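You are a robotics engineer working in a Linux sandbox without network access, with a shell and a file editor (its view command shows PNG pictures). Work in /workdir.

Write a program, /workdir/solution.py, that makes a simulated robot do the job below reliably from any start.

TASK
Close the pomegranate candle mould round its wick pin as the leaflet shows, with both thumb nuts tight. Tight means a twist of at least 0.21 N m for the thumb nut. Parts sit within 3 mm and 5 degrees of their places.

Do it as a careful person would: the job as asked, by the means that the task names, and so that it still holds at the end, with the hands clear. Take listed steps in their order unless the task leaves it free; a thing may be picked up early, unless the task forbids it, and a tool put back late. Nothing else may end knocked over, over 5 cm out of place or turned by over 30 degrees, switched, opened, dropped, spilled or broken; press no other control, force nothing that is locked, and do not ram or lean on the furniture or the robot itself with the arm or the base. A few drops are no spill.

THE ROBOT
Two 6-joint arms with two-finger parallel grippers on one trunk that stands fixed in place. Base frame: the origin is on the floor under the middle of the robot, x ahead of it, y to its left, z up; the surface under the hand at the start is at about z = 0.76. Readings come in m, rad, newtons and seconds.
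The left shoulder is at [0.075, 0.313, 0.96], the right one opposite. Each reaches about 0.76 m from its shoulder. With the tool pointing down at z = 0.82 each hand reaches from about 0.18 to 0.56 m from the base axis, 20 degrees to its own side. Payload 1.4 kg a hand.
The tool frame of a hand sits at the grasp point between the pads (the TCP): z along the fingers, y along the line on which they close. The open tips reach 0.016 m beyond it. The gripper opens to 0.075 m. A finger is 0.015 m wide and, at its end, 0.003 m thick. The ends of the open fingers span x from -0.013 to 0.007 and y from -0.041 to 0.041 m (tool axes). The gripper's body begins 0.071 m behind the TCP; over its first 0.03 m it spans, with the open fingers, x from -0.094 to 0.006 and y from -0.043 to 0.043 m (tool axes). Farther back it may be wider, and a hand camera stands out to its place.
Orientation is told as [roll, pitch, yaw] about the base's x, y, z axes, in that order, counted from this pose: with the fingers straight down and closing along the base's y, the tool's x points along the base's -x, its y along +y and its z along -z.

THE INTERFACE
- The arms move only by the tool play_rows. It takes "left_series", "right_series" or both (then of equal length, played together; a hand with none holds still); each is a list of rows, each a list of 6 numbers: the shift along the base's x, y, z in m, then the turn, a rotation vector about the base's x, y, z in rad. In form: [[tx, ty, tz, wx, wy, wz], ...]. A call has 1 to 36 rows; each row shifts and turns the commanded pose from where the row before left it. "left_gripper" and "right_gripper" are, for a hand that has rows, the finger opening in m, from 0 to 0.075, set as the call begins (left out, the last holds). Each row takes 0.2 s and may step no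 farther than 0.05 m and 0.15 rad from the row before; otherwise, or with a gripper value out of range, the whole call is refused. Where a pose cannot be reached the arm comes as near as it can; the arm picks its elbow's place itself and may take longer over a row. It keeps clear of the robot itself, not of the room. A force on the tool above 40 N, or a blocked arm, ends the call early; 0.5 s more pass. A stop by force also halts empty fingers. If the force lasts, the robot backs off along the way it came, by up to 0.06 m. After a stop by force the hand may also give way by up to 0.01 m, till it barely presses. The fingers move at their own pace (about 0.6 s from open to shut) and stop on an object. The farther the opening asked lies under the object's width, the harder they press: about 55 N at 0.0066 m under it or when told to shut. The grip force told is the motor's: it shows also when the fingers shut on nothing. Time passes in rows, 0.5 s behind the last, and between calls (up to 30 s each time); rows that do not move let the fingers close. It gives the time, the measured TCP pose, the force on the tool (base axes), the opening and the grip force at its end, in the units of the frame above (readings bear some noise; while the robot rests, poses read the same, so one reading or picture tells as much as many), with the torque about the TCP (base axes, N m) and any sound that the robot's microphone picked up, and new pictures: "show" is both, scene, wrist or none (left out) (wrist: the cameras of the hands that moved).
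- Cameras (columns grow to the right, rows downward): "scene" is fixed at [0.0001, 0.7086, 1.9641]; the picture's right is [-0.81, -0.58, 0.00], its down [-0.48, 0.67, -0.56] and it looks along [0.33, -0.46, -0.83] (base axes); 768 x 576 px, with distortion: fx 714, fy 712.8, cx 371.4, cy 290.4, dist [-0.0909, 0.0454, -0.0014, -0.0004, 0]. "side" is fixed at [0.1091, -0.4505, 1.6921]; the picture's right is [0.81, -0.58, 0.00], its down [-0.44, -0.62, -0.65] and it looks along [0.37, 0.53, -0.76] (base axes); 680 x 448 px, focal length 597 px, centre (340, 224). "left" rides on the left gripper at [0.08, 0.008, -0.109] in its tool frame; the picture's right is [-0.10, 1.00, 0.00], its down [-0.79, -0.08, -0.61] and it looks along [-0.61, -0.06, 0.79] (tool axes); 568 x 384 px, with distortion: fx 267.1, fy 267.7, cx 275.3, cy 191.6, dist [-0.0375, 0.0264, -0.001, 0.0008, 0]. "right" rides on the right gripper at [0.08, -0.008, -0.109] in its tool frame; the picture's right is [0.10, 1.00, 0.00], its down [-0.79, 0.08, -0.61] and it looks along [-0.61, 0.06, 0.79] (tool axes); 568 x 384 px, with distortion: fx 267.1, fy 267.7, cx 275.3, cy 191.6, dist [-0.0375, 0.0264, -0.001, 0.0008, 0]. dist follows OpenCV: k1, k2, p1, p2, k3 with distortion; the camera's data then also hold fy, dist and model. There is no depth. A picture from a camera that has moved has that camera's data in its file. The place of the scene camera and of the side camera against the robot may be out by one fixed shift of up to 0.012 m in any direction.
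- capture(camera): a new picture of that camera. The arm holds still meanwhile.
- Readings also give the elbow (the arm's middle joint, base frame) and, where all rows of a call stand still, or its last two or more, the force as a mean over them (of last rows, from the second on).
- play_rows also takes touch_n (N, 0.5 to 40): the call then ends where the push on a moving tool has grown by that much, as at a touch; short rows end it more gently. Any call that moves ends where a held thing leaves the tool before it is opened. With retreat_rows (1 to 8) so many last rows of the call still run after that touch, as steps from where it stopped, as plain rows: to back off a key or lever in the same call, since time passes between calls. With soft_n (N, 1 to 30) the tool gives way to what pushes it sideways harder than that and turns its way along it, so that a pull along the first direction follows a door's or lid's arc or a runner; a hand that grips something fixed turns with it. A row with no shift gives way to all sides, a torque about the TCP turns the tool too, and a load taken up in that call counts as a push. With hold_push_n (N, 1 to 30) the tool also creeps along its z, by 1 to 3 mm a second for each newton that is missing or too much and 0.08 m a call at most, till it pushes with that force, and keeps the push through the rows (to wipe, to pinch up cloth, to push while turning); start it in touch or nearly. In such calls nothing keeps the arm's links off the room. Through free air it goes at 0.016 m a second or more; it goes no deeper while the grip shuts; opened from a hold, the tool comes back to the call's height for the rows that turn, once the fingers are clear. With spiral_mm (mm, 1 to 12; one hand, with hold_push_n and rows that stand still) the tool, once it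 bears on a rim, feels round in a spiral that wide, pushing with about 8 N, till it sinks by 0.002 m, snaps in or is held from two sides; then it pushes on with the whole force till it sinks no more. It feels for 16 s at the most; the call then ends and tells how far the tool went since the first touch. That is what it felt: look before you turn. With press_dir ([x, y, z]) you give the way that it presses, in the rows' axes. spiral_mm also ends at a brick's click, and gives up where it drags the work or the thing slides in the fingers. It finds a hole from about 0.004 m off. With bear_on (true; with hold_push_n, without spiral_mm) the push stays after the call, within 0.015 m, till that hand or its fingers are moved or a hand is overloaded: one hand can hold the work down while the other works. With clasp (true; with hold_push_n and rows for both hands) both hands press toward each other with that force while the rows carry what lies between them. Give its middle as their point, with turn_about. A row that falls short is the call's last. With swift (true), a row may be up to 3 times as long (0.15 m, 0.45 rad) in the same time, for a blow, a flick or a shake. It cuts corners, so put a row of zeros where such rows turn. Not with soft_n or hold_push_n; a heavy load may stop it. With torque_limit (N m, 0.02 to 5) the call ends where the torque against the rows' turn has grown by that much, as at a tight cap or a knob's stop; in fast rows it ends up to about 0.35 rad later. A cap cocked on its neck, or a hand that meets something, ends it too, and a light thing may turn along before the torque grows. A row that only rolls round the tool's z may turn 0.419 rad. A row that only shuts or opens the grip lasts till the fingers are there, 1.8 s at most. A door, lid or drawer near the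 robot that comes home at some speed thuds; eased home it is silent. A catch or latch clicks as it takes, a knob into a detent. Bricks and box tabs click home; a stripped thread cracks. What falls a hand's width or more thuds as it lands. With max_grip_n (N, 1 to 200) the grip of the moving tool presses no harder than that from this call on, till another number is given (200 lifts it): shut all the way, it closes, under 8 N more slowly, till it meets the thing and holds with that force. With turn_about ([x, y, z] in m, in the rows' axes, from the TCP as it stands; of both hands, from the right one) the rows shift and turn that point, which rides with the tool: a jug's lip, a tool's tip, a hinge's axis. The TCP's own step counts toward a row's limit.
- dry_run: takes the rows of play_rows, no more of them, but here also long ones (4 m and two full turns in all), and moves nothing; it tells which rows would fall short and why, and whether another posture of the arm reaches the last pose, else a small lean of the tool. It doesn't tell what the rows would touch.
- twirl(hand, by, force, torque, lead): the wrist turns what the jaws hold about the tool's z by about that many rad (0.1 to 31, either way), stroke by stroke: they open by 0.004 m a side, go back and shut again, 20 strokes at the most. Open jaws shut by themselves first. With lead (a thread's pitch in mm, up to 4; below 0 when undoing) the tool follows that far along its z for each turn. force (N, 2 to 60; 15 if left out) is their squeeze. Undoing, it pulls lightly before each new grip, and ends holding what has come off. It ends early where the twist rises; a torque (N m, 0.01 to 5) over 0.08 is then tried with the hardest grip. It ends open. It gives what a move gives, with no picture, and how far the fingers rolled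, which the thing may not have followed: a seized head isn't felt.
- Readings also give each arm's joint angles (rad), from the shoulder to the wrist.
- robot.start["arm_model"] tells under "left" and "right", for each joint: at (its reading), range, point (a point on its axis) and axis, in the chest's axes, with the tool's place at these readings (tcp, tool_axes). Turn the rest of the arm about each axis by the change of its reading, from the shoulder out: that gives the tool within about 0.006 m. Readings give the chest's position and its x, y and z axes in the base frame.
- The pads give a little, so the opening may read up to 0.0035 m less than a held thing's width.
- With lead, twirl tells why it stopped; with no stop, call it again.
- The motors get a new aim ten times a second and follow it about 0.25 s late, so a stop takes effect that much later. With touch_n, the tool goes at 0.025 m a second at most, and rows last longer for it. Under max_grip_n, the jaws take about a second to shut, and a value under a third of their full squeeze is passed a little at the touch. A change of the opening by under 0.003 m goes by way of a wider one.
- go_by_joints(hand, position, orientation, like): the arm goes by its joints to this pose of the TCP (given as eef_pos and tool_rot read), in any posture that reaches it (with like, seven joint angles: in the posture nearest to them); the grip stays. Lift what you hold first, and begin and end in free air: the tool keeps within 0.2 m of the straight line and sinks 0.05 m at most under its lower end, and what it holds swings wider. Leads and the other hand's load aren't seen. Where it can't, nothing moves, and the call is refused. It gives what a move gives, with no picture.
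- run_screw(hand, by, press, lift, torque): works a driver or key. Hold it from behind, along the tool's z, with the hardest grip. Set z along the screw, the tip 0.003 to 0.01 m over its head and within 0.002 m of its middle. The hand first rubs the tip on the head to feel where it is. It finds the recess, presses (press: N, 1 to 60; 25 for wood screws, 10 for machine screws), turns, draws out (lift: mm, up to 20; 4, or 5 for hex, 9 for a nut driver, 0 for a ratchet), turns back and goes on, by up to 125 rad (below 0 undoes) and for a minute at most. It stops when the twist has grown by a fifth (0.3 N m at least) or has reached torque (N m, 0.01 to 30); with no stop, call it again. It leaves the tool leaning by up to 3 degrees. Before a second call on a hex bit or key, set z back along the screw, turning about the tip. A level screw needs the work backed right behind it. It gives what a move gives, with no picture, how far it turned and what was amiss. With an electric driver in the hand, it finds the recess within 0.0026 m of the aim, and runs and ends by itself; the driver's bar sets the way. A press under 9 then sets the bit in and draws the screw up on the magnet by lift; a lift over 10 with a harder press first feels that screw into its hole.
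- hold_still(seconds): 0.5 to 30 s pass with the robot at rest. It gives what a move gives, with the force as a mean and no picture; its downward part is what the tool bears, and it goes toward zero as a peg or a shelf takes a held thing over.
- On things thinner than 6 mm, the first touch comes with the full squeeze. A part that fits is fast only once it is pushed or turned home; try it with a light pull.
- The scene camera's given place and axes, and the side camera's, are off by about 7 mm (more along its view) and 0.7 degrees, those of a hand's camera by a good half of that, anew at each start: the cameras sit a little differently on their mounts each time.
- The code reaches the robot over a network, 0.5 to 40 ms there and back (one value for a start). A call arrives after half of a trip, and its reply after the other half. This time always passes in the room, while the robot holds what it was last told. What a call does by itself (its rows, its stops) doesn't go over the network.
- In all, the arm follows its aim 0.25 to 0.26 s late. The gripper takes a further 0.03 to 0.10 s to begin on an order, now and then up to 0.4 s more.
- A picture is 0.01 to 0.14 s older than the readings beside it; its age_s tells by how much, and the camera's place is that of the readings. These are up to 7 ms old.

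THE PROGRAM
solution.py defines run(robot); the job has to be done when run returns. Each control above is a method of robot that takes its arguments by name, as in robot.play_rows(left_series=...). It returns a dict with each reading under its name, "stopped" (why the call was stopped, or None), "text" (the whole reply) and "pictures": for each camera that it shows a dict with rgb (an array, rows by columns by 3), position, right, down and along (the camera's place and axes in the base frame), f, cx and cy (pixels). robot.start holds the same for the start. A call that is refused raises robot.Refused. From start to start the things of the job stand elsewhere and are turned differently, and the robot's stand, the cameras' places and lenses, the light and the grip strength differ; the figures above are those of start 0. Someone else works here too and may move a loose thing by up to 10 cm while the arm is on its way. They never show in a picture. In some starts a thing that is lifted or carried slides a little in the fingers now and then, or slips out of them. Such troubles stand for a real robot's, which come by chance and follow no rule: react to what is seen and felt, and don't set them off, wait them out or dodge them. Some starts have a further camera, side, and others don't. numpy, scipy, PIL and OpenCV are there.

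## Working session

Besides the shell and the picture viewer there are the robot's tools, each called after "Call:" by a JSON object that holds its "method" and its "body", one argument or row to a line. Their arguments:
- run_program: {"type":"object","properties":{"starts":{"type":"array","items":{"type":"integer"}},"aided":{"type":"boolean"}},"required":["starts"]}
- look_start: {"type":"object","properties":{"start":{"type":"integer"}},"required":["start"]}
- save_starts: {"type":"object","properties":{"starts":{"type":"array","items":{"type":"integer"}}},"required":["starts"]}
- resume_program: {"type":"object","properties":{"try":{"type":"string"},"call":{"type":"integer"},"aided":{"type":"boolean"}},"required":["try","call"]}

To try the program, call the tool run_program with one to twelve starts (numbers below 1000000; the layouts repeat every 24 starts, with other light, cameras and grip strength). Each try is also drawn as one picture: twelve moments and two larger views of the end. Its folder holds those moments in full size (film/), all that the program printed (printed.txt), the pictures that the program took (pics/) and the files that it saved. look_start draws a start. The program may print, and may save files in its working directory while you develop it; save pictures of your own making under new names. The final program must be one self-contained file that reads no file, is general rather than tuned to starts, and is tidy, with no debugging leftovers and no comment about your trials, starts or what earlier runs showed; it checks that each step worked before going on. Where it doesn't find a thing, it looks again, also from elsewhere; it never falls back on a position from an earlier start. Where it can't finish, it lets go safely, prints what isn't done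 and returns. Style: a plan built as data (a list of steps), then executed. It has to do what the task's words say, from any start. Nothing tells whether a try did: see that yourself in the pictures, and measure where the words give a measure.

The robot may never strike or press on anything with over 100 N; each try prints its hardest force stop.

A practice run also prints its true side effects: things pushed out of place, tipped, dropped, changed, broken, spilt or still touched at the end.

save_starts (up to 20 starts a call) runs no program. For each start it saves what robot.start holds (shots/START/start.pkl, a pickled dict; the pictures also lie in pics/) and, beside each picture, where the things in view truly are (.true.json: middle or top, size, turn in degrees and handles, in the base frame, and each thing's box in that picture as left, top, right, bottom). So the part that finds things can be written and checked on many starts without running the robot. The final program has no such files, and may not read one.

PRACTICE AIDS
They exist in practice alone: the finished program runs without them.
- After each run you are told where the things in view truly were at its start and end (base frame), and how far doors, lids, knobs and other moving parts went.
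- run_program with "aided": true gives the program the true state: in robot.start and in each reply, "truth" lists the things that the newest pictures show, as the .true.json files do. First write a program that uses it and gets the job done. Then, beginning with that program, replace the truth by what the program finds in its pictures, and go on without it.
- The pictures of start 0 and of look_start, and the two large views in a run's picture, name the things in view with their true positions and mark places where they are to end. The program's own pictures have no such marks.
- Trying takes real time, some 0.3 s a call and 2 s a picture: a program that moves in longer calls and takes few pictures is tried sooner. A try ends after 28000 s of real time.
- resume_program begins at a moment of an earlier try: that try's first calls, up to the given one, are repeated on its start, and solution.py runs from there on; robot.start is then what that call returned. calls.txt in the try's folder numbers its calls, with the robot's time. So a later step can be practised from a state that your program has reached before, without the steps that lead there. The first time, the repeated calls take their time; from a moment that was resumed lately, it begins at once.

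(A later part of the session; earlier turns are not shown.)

View /workdir/v/a.png

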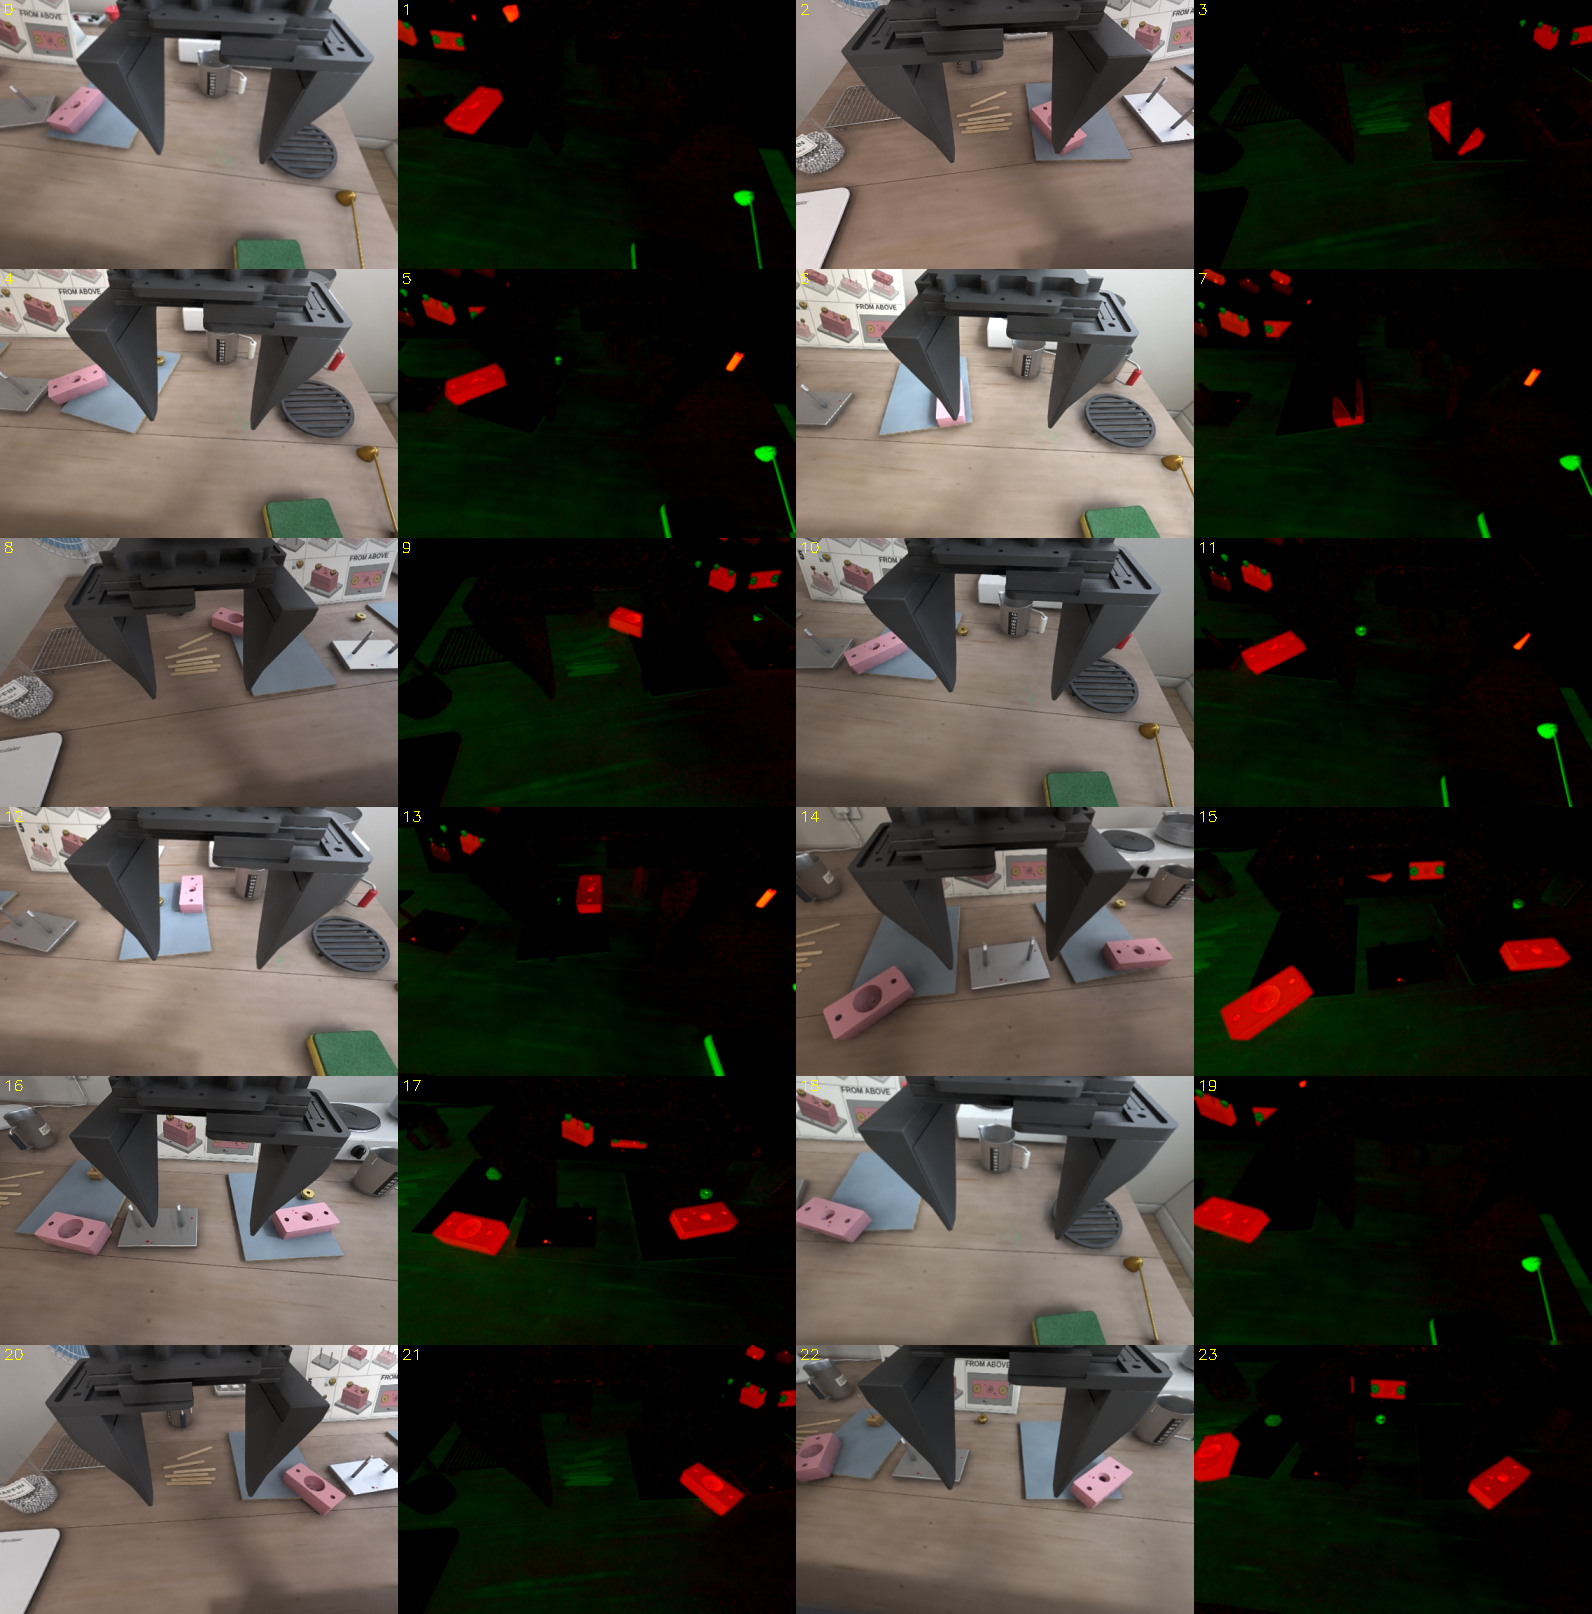

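```bash
cd /workdir && ls && wc -l src/*.py && cat build.sh
```

```text
build.sh
cal.py
cal2.py
cal3.py
cal4.py
cal5.py
col.py
data.py
dev.py
ex1.py
ex_base.py
fing.py
fing2.py
fits.pkl
g1.py
g2.py
geo.py
kin.py
lib.py
mo.py
mont.py
pics
runs
shots
solution.py
src
start0
tab.py
v
x1.py
x2.py
x3.py
x4.py
x5.py
xb.py
   11 src/00_head.py
   69 src/10_geometry.py
  106 src/20_shapes.py
  131 src/30_vision.py
  175 src/40_arm.py
   63 src/50_belief.py
  555 total
#!/bin/bash
cd /workdir; cat src/[0-9]*.py > lib.py
```

```bash
cd /workdir && cat src/00_head.py src/10_geometry.py src/20_shapes.py src/30_vision.py
```

```text
"""Close the pomegranate candle mould round its wick pin and tighten both thumb nuts."""
from collections import namedtuple

import cv2
import numpy as np
from numpy.linalg import norm
from scipy.spatial.transform import Rotation

MM, DEG = 1e-3, np.pi / 180
TABLE = 0.76


# ---------------------------------------------------------------- geometry

def rot(vector):
    return cv2.Rodrigues(np.asarray(vector, float))[0]


def rotvec(matrix):
    return Rotation.from_matrix(matrix).as_rotvec()


def pose(matrix=None, point=(0, 0, 0)):
    result = np.eye(4)
    result[:3, 3] = point
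    if matrix is not None:
        result[:3, :3] = matrix
    return result


def shift(x=0.0, y=0.0, z=0.0):
    return pose(None, (x, y, z))


def turn(x=0.0, y=0.0, z=0.0):
    return pose(rot((x, y, z)))


def inv(T):
    return pose(T[:3, :3].T, -T[:3, :3].T @ T[:3, 3])


def apply(T, points):
    return np.asarray(points, float) @ T[:3, :3].T + T[:3, 3]


def nudged(T, step):
    """T after a small shift and turn in its own axes."""
    return T @ pose(rot(step[3:6]), step[:3])


def step_between(A, B):
    D = inv(A) @ B
    return np.r_[D[:3, 3], rotvec(D[:3, :3])]


def blend(A, B, share):
    return pose(rot(share * rotvec(B[:3, :3] @ A[:3, :3].T)) @ A[:3, :3], A[:3, 3] + share * (B[:3, 3] - A[:3, 3]))


def unit(vector):
    return np.asarray(vector, float) / (norm(vector, axis=-1, keepdims=True) + 1e-12)


def heading(vector):
    return np.arctan2(vector[1], vector[0])


def tilt(T):
    return np.arccos(np.clip(T[2, 2], -1, 1))


def level(T):
    return shift(*T[:3, 3]) @ turn(z=heading(T[:3, 0]))


def stiffness(millimetres, degrees):
    """Information matrix of a pose that is known to within so much along and about its axes."""
    spread = np.r_[np.ones(3) * millimetres * MM, np.ones(3) * degrees * DEG]
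    return np.diag(spread ** -2.0)

# ---------------------------------------------------------------- the parts' shapes
# A shape's frame has its origin in the middle of its underside and z upward; sizes are in mm.
# An edge is a row of points with their directions.

def line(a, b, count):
    a, b = np.array(a, float), np.array(b, float)
    return np.c_[a + np.linspace(0, 1, count)[:, None] * (b - a), np.tile(unit(b - a), (count, 1))]


def ring(x, y, z, radius, count, facing=None, least=0.0):
    """A level circle, or only the part of it whose outside faces the given way."""
    angle = np.arange(count) * 2 * np.pi / count
    out = np.c_[np.cos(angle), np.sin(angle), 0 * angle]
    edge = np.c_[(x, y, z) + radius * out, np.cross((0, 0, 1), out)]
    return edge if facing is None else edge[out[:, :2] @ unit(facing[:2]) > least]


def rim(length, width, z, corner, count, eye=None):
    """A level rectangle without its corners, or only the sides that the eye looks at."""
    edges = [np.zeros((0, 6))]
    for sx, sy in ((1, 0), (-1, 0), (0, 1), (0, -1)):
        middle = np.array([sx * length, sy * width, z])
        half = np.array([sy * (length - corner), sx * (width - corner), 0])
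        if eye is None or (eye - middle) @ (sx, sy, 0) > 0.2 * abs(eye[2] - z):
            edges.append(line(middle - half, middle + half, int(count * norm(half) / length) + 2))
    return np.vstack(edges)


def flanks(x, radius, low, high, eye, count):
    """The two outlines of an upright rod."""
    side = radius * unit([-eye[1], eye[0] - x])
    return np.vstack([line((x + s[0], s[1], low), (x + s[0], s[1], high), count) for s in (side, -side)])


def box(length, width, low, high):
    return np.array([(x, y, z) for x in (length, -length) for y in (width, -width) for z in (low, high)]) * MM


PLATE_TOP, STUD_TOP, STUD_X = 14.0, 85.0, 46.2
LOWER_TOP, UPPER_TOP, SOCKET_TOP = 34.0, 30.0, 12.0
NUT_TOP, HOLDER_TOP, PIN_LENGTH = 18.0, 22.0, 85.0


def plate_edges(eye, low=PLATE_TOP):
    edges = [rim(80, 49.8, PLATE_TOP, 4, 26)]
    for x in (STUD_X, -STUD_X):
        to_eye = eye - (x, 0, 0)
        edges += [flanks(x, 3.9, low + 2, STUD_TOP - 3, eye, int((STUD_TOP - low) / 4) + 2),
                  ring(x, 0, STUD_TOP - 1, 3.4, 12, -to_eye, 0.3), ring(x, 0, low, 3.9, 12, to_eye, 0.3)]
    return edges


def half_edges(eye, top, hole, middle):
    return [rim(61.1, 29, top, 6, 26), rim(61.1, 29, 0.8, 6, 14, eye), ring(STUD_X, 0, top, hole, 20),
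            ring(-STUD_X, 0, top, hole, 20), ring(0, 0, top, middle, int(middle + 24))]


def nut_edges(eye):
    boss = ring(0, 0, 0, 9, 24, eye)
    clear = norm(boss[:, :2] + (eye[:2] - boss[:, :2]) * 9 / max(eye[2], 9), axis=1) > 15
    return [ring(0, 0, NUT_TOP, 4.25, 16), ring(0, 0, NUT_TOP - 1, 14, 40, -eye), ring(0, 0, 8.9, 14, 40, eye, 0.1), boss[clear]]


def holder_edges(eye):
    return [rim(16, 16, HOLDER_TOP, 2, 10), rim(16, 16, 0, 2, 8, eye), ring(0, 0, HOLDER_TOP, 2.8, 12, eye, -0.6)]


def pin_edges(eye):
    ends = [ring(0, 0, 0.3, 1.2, 24, eye, 0.8), ring(0, 0, PIN_LENGTH - 0.3, 1.2, 24, -eye, 0.8)]
    return [flanks(0, 1.45, 2, PIN_LENGTH - 2, eye, 28)] + ends


Shape = namedtuple("Shape", "name edges drops hull")
NO_DROPS = np.zeros((0, 3))
PLATE = Shape("clamp plate", plate_edges,
              np.array([(-20.3, -38.9, PLATE_TOP), (-11.3, -41.8, PLATE_TOP), (68.4, 20.5, PLATE_TOP)]) * MM,
              box(80, 50, 0, PLATE_TOP))
LOWER = Shape("lower mould half", lambda eye: half_edges(eye, LOWER_TOP, 4.6, 23), NO_DROPS, box(61, 29, 0, LOWER_TOP))
UPPER = Shape("upper mould half", lambda eye: half_edges(eye, UPPER_TOP, 4.7, 12.2),
              np.array([(18.2, -11.8, UPPER_TOP), (22.1, -18.9, UPPER_TOP), (-17.1, 14.3, UPPER_TOP)]) * MM,
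              box(61, 29, 0, UPPER_TOP))
NUT = Shape("thumb nut", nut_edges, NO_DROPS, np.vstack([ring(0, 0, z, r, 12)[:, :3] for z, r in ((0, 9), (9, 14), (NUT_TOP, 14))]) * MM)
HOLDER = Shape("pin holder", holder_edges, NO_DROPS, box(16, 16, 0, HOLDER_TOP))
PIN = Shape("wick pin", pin_edges, NO_DROPS, box(1.5, 1.5, 0, PIN_LENGTH))

# The hand, in the tool's frame; a finger's y counts from its pad.
FINGER_OUTER = np.array([(7, 24.6, -55.6), (6, 7.7, -12), (7.8, 1.1, 16)])
FINGER_INNER = np.array([(-56.2, 2.3, -42.8), (-5.4, -0.4, 15.6)])
FINGER = np.array([(7, 25, -75), (7, 25, -54), (7, 2, 16), (7, 0, 16), (-6, 0, 16), (-6, 2, 16), (7, 0, -75), (-80, 0, -75),
                   (-60, 0, -46), (-80, 22, -75)]) * MM
PALM = np.array([(x, y, z) for x in (9, -94) for y in (46, -46) for z in (-66, -100)]) * MM


def finger_shape(opening):
    edges = []
    for side in (1, -1):
        outer, inner = ((points + (0, opening / 2 / MM, 0)) * (1, side, 1) for points in (FINGER_OUTER, FINGER_INNER))
        for a, b, first, count in ((outer[0], outer[1], 0.3, 12), (outer[1], outer[2], 0.1, 10), (inner[0], inner[1], 0.3, 14),
                                   (inner[1], outer[2], 0.2, 5)):
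            edges.append(line(a + first * (b - a), a + 0.9 * (b - a), count))
    return Shape("fingers", lambda eye: edges, NO_DROPS, None)


def hand_hulls(opening):
    return [(FINGER + (0, opening / 2, 0)) * (1, side, 1) for side in (1, -1)] + [PALM]

# ---------------------------------------------------------------- seeing

Fit = namedtuple("Fit", "pose info match seen")  # pose in the camera, its information, share of edges found, share in view


class View:
    """One picture, with what is needed to lay shapes on it."""

    def __init__(self, picture):
        self.rgb = picture["rgb"]
        self.size = np.array(self.rgb.shape[1::-1])
        self.focal = np.array([picture["f"], picture.get("fy", picture["f"])])
        self.centre = np.array([picture["cx"], picture["cy"]])
        self.dist = np.array(picture.get("dist", np.zeros(5)), float)
        axes = np.array([picture[name] for name in ("right", "down", "along")]).T
        self.camera = pose(Rotation.from_matrix(axes).as_matrix(), picture["position"])
        smooth = cv2.GaussianBlur(self.rgb.astype(np.float32), (0, 0), 0.7)
        smooth *= 130 / max(np.median(smooth[self.size[1] // 2:]), 30)
        self.slopes = [cv2.Scharr(smooth, -1, dx, 1 - dx) / 32 for dx in (1, 0)]
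        red, green, blue = np.log(smooth + 12).transpose(2, 0, 1)
        pink = red + blue - 2 * green
        self.pink = pink - np.median(pink)
        self.yellow = (red + green) / 2 - blue
        self.red = red - green
        self.grey = smooth.mean(2)
        self.hidden = np.zeros(self.grey.shape, np.uint8)
        self.drops = self.find_drops()

    def find_drops(self):
        """Middles of the small spots that are redder than all round them."""
        lift = cv2.morphologyEx(self.red, cv2.MORPH_TOPHAT, cv2.getStructuringElement(cv2.MORPH_ELLIPSE, (21, 21)))
        peak = cv2.dilate(lift, np.ones((7, 7), np.uint8))
        count, labels, stats, _ = cv2.connectedComponentsWithStats(((lift > 0.6 * peak) & (lift > 0.16) & (self.pink > 0.12)).astype(np.uint8))
        rows, columns = np.nonzero(labels)
        label, weight = labels[rows, columns], (lift - 0.55 * peak)[rows, columns]
        sums = [np.bincount(label, weight * value, count) for value in (columns, rows, 1)]
        small = (stats[:, 2:4].max(1) < 20) & (sums[2] > 0)
        return np.c_[sums[0], sums[1]][small] / sums[2][small, None]

    def project(self, points):
        flat = points[..., :2] / np.maximum(points[..., 2:], 0.01)
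        x, y = np.moveaxis(np.clip(flat, -3, 3), -1, 0)
        k1, k2, p1, p2, k3 = self.dist
        r = np.minimum(x * x + y * y, 2)
        gain = 1 + r * (k1 + r * (k2 + r * k3))
        bent = np.stack([x * gain + 2 * p1 * x * y + p2 * (r + 2 * x * x), y * gain + p1 * (r + 2 * y * y) + 2 * p2 * x * y], -1)
        return bent * self.focal + self.centre

    def ray(self, pixel):
        point = np.r_[(pixel - self.centre) / self.focal, 1]
        for _ in range(4):
            point[:2] += (pixel - self.project(point)) / self.focal
        return unit(point)

    def on_level(self, pixel, height):
        """The place in the room at this height that the pixel shows."""
        way = self.camera[:3, :3] @ self.ray(np.asarray(pixel, float))
        return self.camera[:3, 3] + way * (height - self.camera[2, 3]) / min(way[2], -0.05)

    def outline(self, hulls, margin=3):
        """A mask of convex bodies that are given in the camera's frame."""
        mask = np.zeros_like(self.hidden)
        for hull in hulls:
            if hull[:, 2].max() > 0.01:
                cv2.fillConvexPoly(mask, cv2.convexHull(np.round(self.project(hull)).astype(np.int32)), 1)
        return cv2.dilate(mask, np.ones((2 * margin + 1,) * 2, np.uint8))

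    def free(self, pixels, hidden=None):
        at = np.clip(np.round(pixels).astype(int), 0, self.size - 1)
        inside = ((pixels > 2) & (pixels < self.size - 3)).all(-1)
        return inside & ((self.hidden if hidden is None else hidden)[at[..., 1], at[..., 0]] == 0)

    @staticmethod
    def sample(image, pixels):
        pixels = pixels.astype(np.float32)
        return cv2.remap(image, pixels[..., 0], pixels[..., 1], cv2.INTER_CUBIC, borderMode=cv2.BORDER_REPLICATE)

    def motion(self, T, points):
        """How the points' pixels move with a small step of the pose T."""
        x, y, z = apply(T, points).T
        lens = np.zeros((len(points), 2, 3))
        lens[:, 0, 0], lens[:, 1, 1], lens[:, 0, 2], lens[:, 1, 2] = 1 / z, 1 / z, -x / z ** 2, -y / z ** 2
        lens = lens * self.focal[:, None] @ T[:3, :3]
        return np.concatenate([lens, np.cross(points[:, None], lens)], 2)

    def lay(self, shape, T):
        """The shape's edge points at the pose T, their pixels and the edges' normals in the picture."""
        edges = np.vstack(shape.edges(inv(T)[:3, 3] / MM))
        points = edges[:, :3] * MM
        pixels = self.project(apply(T, points))
        along = unit(self.project(apply(T, points + edges[:, 3:] * 1e-4)) - pixels)
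        return points, pixels, np.c_[-along[:, 1], along[:, 0]]

    def edges_near(self, pixels, normals, reach):
        """Along each normal: where the picture has edges that run the right way, and how clear they are."""
        steps = np.arange(-reach - 0.5, reach + 0.6, 0.5)
        gx, gy = (self.sample(slope, pixels[:, None] + steps[:, None] * normals[:, None]) for slope in self.slopes)
        nx, ny = normals.T[:, :, None, None]
        across, along = norm(gx * nx + gy * ny, axis=2), norm(gy * nx - gx * ny, axis=2)
        before, here, after = across[:, :-2], across[:, 1:-1], across[:, 2:]
        fine = np.clip(0.5 * (before - after) / (before - 2 * here + after - 1e-6), -0.5, 0.5)
        clear = np.maximum(here ** 2 - 2 * along[:, 1:-1] ** 2, 0) / (here ** 2 + 25) * ((here > before) & (here >= after))
        return steps[1:-1] + 0.5 * fine, clear * (1 + np.minimum(here, 40) / 40) / 2

    def fit(self, shape, guess, prior, reach=8, hidden=None):
        """The pose near the guess at which the shape's edges and wax drops lie best on the picture."""
        T = guess
        for width in (reach, max(reach / 2, 2), 2):
            points, pixels, normals = self.lay(shape, T)
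            free = self.free(pixels, hidden) & (apply(T, points)[:, 2] > 0.03)
            if free.sum() < 12:
                return Fit(guess, np.zeros((6, 6)), 0.0, 0.0)
            places, clear = self.edges_near(pixels[free], normals[free], width)
            slope = np.einsum("ni,nij->nj", normals[free], self.motion(T, points[free]))
            spots = self.project(apply(T, shape.drops))
            shown = self.free(spots, hidden)
            gaps, spot_slope = self.drops[None] - spots[shown, None], self.motion(T, shape.drops[shown])
            step, drift = np.zeros(6), step_between(guess, T)
            for blur in np.geomspace(width / 2, max(width / 6, 0.5), 6):
                like = clear * np.exp(-0.5 * ((places - (slope @ step)[:, None]) / blur) ** 2)
                share = like / (like.sum(1, keepdims=True) + 0.15)
                spot_like = np.exp(-0.25 * ((gaps - (spot_slope @ step)[:, None]) ** 2).sum(2) / blur ** 2)
                spot_share = 10 * spot_like / (spot_like.sum(1, keepdims=True) + 0.1)
                info = (slope.T * share.sum(1) @ slope + np.einsum("n,nij,nik->jk", spot_share.sum(1), spot_slope, spot_slope))
                pull = slope.T @ (share * places).sum(1) + np.einsum("nm,nmi,nij->j", spot_share, gaps, spot_slope)
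                noise = (2 * blur) ** 2
                step = np.linalg.solve(info / noise + prior, pull / noise - prior @ drift)
            T = nudged(T, step)
        match = (share.sum() + spot_share.sum()) / (free.sum() + 10 * shown.sum())
        return Fit(T, info, match, free.mean())
```

```bash
cd /workdir && cat src/40_arm.py src/50_belief.py
```

```text
# ---------------------------------------------------------------- the arms

JOINTS = [0, 1, 3, 4, 5, 6]
OPEN = 0.075
SAG = np.array([0, 3.8, 1.5, 10, 11.5, 0]) * DEG  # how far each joint gives, per metre of the hand's lever
WEIGHT_AT = (-0.03, 0, -0.11)
# What the readings don't tell: joint offsets, a shift of the arm, the hand's mount, and a rest that changes with the posture.
WANDER = np.r_[[0.5 * MM] * 3, [0.2 * DEG] * 3]
ARM_SPREAD = np.r_[np.array([1.5, 1.5, 1.5, 3, 2]) * DEG, [15 * MM] * 3, [3 * MM] * 3, np.array([0.5, 0.5, 2]) * DEG, WANDER]


class Setback(Exception):
    """A step did not work out."""


def hand_pose(point, yaw, pitch):
    """Fingers down at the point and leaning ahead by the pitch; the camera is behind them, seen along the yaw."""
    return shift(*point) @ turn(z=yaw) @ turn(y=np.pi - pitch)


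def gap_between(A, B):
    """Shift and turn from A to B in the base's axes, as a row takes them."""
    return np.r_[B[:3, 3] - A[:3, 3], rotvec(B[:3, :3] @ A[:3, :3].T)]


class Arm:
    """One arm: its kinematics, corrected by what its camera has shown, and its moves."""

    def __init__(self, robot, side):
        self.robot, self.side = robot, side
        model = robot.start["arm_model"][side]
        chest = pose(np.array(robot.start["chest axes"]).T, robot.start["chest position"])
        self.zero = np.array(model["at"])[JOINTS]
        self.limits = np.array(model["range"])[JOINTS].T + [[0.04], [-0.04]]
        self.points = apply(chest, np.array(model["point"])[JOINTS])
        self.axes = unit(np.array(model["axis"])[JOINTS] @ chest[:3, :3].T)
        self.home = chest @ pose(Rotation.from_matrix(np.array(model["tool_axes"]).T).as_matrix(), model["tcp"])
        self.errors = np.zeros(len(ARM_SPREAD))
        self.load, self.in_hand = None, None
        self.read(robot.start)
        self.aim = self.seen_from = self.joints
        self.lens = inv(self.chain(self.joints)[0]) @ View(robot.start["pictures"][side]).camera

    def nudge(self, step):
        self.errors = self.errors + step

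    def chain(self, joints):
        """The tool's pose as the robot reckons it, and its Jacobian."""
        T, axes, points = np.eye(4), np.zeros((6, 3)), np.zeros((6, 3))
        for i, angle in enumerate(joints - self.zero):
            axes[i], points[i] = T[:3, :3] @ self.axes[i], apply(T, self.points[i])
            R = rot(self.axes[i] * angle)
            T = T @ pose(R, self.points[i] - R @ self.points[i])
        T = T @ self.home
        return T, np.c_[np.cross(axes, T[:3, 3] - points), axes].T

    def fingers(self, joints=None, errors=None):
        """Where the fingers truly are at these readings."""
        joints = self.joints if joints is None else joints
        errors = self.errors if errors is None else errors
        T, J = self.chain(joints)
        weight = T[:3, :3] @ WEIGHT_AT
        lever = J[2] + J[3] * weight[1] - J[4] * weight[0]
        T = self.chain(joints + np.r_[errors[:5], 0] - SAG * lever)[0]
        return shift(*errors[5:8]) @ nudged(T, errors[8:14] + errors[14:])

    def bearing(self, point):
        return heading(np.asarray(point)[:2] - self.points[0, :2])

    def converge(self, place, target, joints):
        for _ in range(25):
            gap = gap_between(place(joints), target)
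            if np.abs(gap).max() < 2e-5:
                break
            J = self.chain(joints)[1]
            step = np.linalg.solve(J.T @ J + 1e-5 * np.eye(6), J.T @ gap)
            joints = joints + step * min(1, 0.5 / np.abs(step).max())
            joints[2] = max(joints[2], 0.12)
        return joints, np.abs(gap).max() < 1e-3

    def solve(self, target, near=None):
        """The readings at which the fingers truly have this pose; None where it is out of reach."""
        if near is None:
            near = np.array([self.zero[0] + self.axes[0, 2] * (self.bearing(target[:3, 3]) - self.bearing(self.home[:3, 3])),
                             0.7, 1.1, 1.2, 1.57, 0])
            near[5] = heading((inv(self.chain(near)[0]) @ target)[:2, 0]) * np.sign(self.axes[5] @ self.home[:3, 2])
        joints, found = self.converge(self.fingers, target, near)
        return joints if found and (joints > self.limits[0]).all() and (joints < self.limits[1]).all() else None

    def read(self, reply):
        side = self.side
        self.reply = reply
        self.reading = pose(Rotation.from_euler("xyz", reply[side + "_tool_rot"]).as_matrix(), reply[side + "_eef_pos"]) @ turn(y=np.pi)
        self.joints = self.converge(lambda q: self.chain(q)[0], self.reading, np.array(reply[side + "_joint angles"])[JOINTS])[0]
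        self.opening = reply[side + "_grip_width"]

    def play(self, rows, opening=None, **options):
        """Plays the rows, and tells whether they all ran."""
        if opening is not None:
            options[self.side + "_gripper"] = float(opening)
        for first in range(0, len(rows), 36):
            options[self.side + "_series"] = np.array(rows[first:first + 36], float).tolist()
            self.read(self.robot.play_rows(**options))
            if self.reply["stopped"]:
                self.aim = self.joints
                return False
        return True

    def follow(self, path, pace=0.02, swing=0.1, **options):
        """Through a list of joint readings, at no more than the pace (m) and the swing (rad) a row."""
        rows, before = [], self.chain(self.aim)[0]
        for self.aim in path:
            after = self.chain(self.aim)[0]
            gap = gap_between(before, after)
            count = int(max(norm(gap[:3]) / pace, norm(gap[3:]) / swing)) + 1
            rows, before = rows + [gap / count] * count, after
        return self.play(rows, **options)

    def line(self, *targets, **options):
        """Straight from pose to pose."""
        path = [self.aim]
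        for target in targets:
            path.append(self.solve(target, path[-1]))
            if path[-1] is None:
                raise Setback(f"the {self.side} hand can't reach there")
        return self.follow(path[1:], **options)

    def settle(self, within=0.4 * MM, tries=5):
        """In free air: makes up for what the soft joints lag behind their aim."""
        for _ in range(tries):
            gap = gap_between(self.reading, self.chain(self.aim)[0])
            if norm(gap[:3]) < within and norm(gap[3:]) < within / 0.08:
                return
            count = int(max(norm(gap[:3]) / 0.02, norm(gap[3:]) / 0.1)) + 1
            self.play([0.8 * gap / count] * count + [np.zeros(6)])

    def grip(self, opening, force=200):
        self.play([np.zeros(6)] * 2, opening, max_grip_n=force)

    def nearest(self, target, near):
        """The readings for the pose, as nearly as the joints' ranges allow."""
        return np.clip(self.converge(self.fingers, target, near)[0], *self.limits)

    def lifted(self, joints, height):
        T = self.fingers(joints)
        return self.nearest(shift(z=max(height - T[2, 3], 0)) @ T, joints)

    def travel(self, target, height=0.0, **options):
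        """By the joints to the pose, not lower than the height on the way."""
        goal = self.solve(target)
        if goal is None:
            raise Setback(f"the {self.side} hand can't reach there")
        stops, path = [self.aim, self.lifted(self.aim, height), self.lifted(goal, height), goal], []
        for a, b in zip(stops, stops[1:]):
            if np.abs(b - a).max() > 1e-3:
                path += list(np.linspace(a, b, int(np.abs(b - a).max() / 0.1) + 2)[1:])
        if path and not self.follow(path, 0.035, 0.14, **options):
            raise Setback(f"the {self.side} hand was stopped on its way")

    def look(self):
        """A picture from this hand, with the hand itself marked as hiding what is behind it."""
        self.play([np.zeros(6)], show="wrist")
        view = View(self.reply["pictures"][self.side])
        view.camera = self.fingers() @ self.lens
        view.hidden = view.outline([apply(inv(self.lens), hull) for hull in hand_hulls(self.opening)])
        return view

    def find_fingers(self):
        """Measures where the camera sits against the fingers."""
        view = self.look()
        fit = view.fit(finger_shape(self.opening), inv(self.lens), stiffness(5, 0.05), 12, np.zeros_like(view.hidden))
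        self.lens = inv(fit.pose)
        return fit


# ---------------------------------------------------------------- what is known

FIT_NOISE = np.diag(np.r_[[0.2 * MM] * 3, [0.15 * DEG] * 3] ** 2)


class Thing:
    def __init__(self, shape, place=None):
        self.shape, self.name, self.pose = shape, shape.name, place

    def nudge(self, step):
        self.pose = nudged(self.pose, step)


class Belief:
    """A Kalman filter over the arms' hidden errors and the things' poses."""

    def __init__(self):
        self.slots, self.cov = {}, np.zeros((0, 0))

    def reset(self, owner, spread):
        if owner not in self.slots:
            self.slots[owner] = len(self.cov) + np.arange(len(spread))
            self.cov = np.pad(self.cov, (0, len(spread)))
        slot = self.slots[owner]
        self.cov[slot], self.cov[:, slot] = 0, 0
        self.cov[slot, slot] = np.square(spread)

    def loosen(self, owner, spread):
        self.cov[self.slots[owner], self.slots[owner]] += np.square(spread)

    def forget_posture(self, arm):
        """The part of an arm's error that goes with its posture fades as it moves on."""
        kept = np.exp(-norm(arm.joints - arm.seen_from) / 1.0)
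        slot = self.slots[arm][-6:]
        self.cov[slot] *= kept
        self.cov[:, slot] *= kept
        self.cov[slot, slot] += (1 - kept ** 2) * WANDER ** 2
        arm.errors[-6:] *= kept
        arm.seen_from = arm.joints

    def expect(self, arm, thing):
        """The thing's pose in the hand's camera, and how that changes with the state."""
        def in_camera(errors):
            return inv(arm.fingers(None, errors) @ arm.lens) @ thing.pose
        T, H = in_camera(arm.errors), np.zeros((6, len(self.cov)))
        H[:, self.slots[arm]] = np.array([step_between(T, in_camera(arm.errors + 1e-5 * e)) / 1e-5 for e in np.eye(len(arm.errors))]).T
        H[:, self.slots[thing]] = np.eye(6)
        return T, H

    def correct(self, arm, thing, fit):
        info = np.linalg.solve(np.eye(6) + fit.info @ FIT_NOISE, fit.info)
        total = np.zeros(len(self.cov))
        for _ in range(3):
            T, H = self.expect(arm, thing)
            gain = self.cov @ H.T @ np.linalg.solve(np.eye(6) + info @ H @ self.cov @ H.T, info)
            step = gain @ (step_between(T, fit.pose) + H @ total) - total
            total += step
            for owner, slot in self.slots.items():
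                owner.nudge(step[slot])
        self.cov -= gain @ H @ self.cov
        self.cov = (self.cov + self.cov.T) / 2
```

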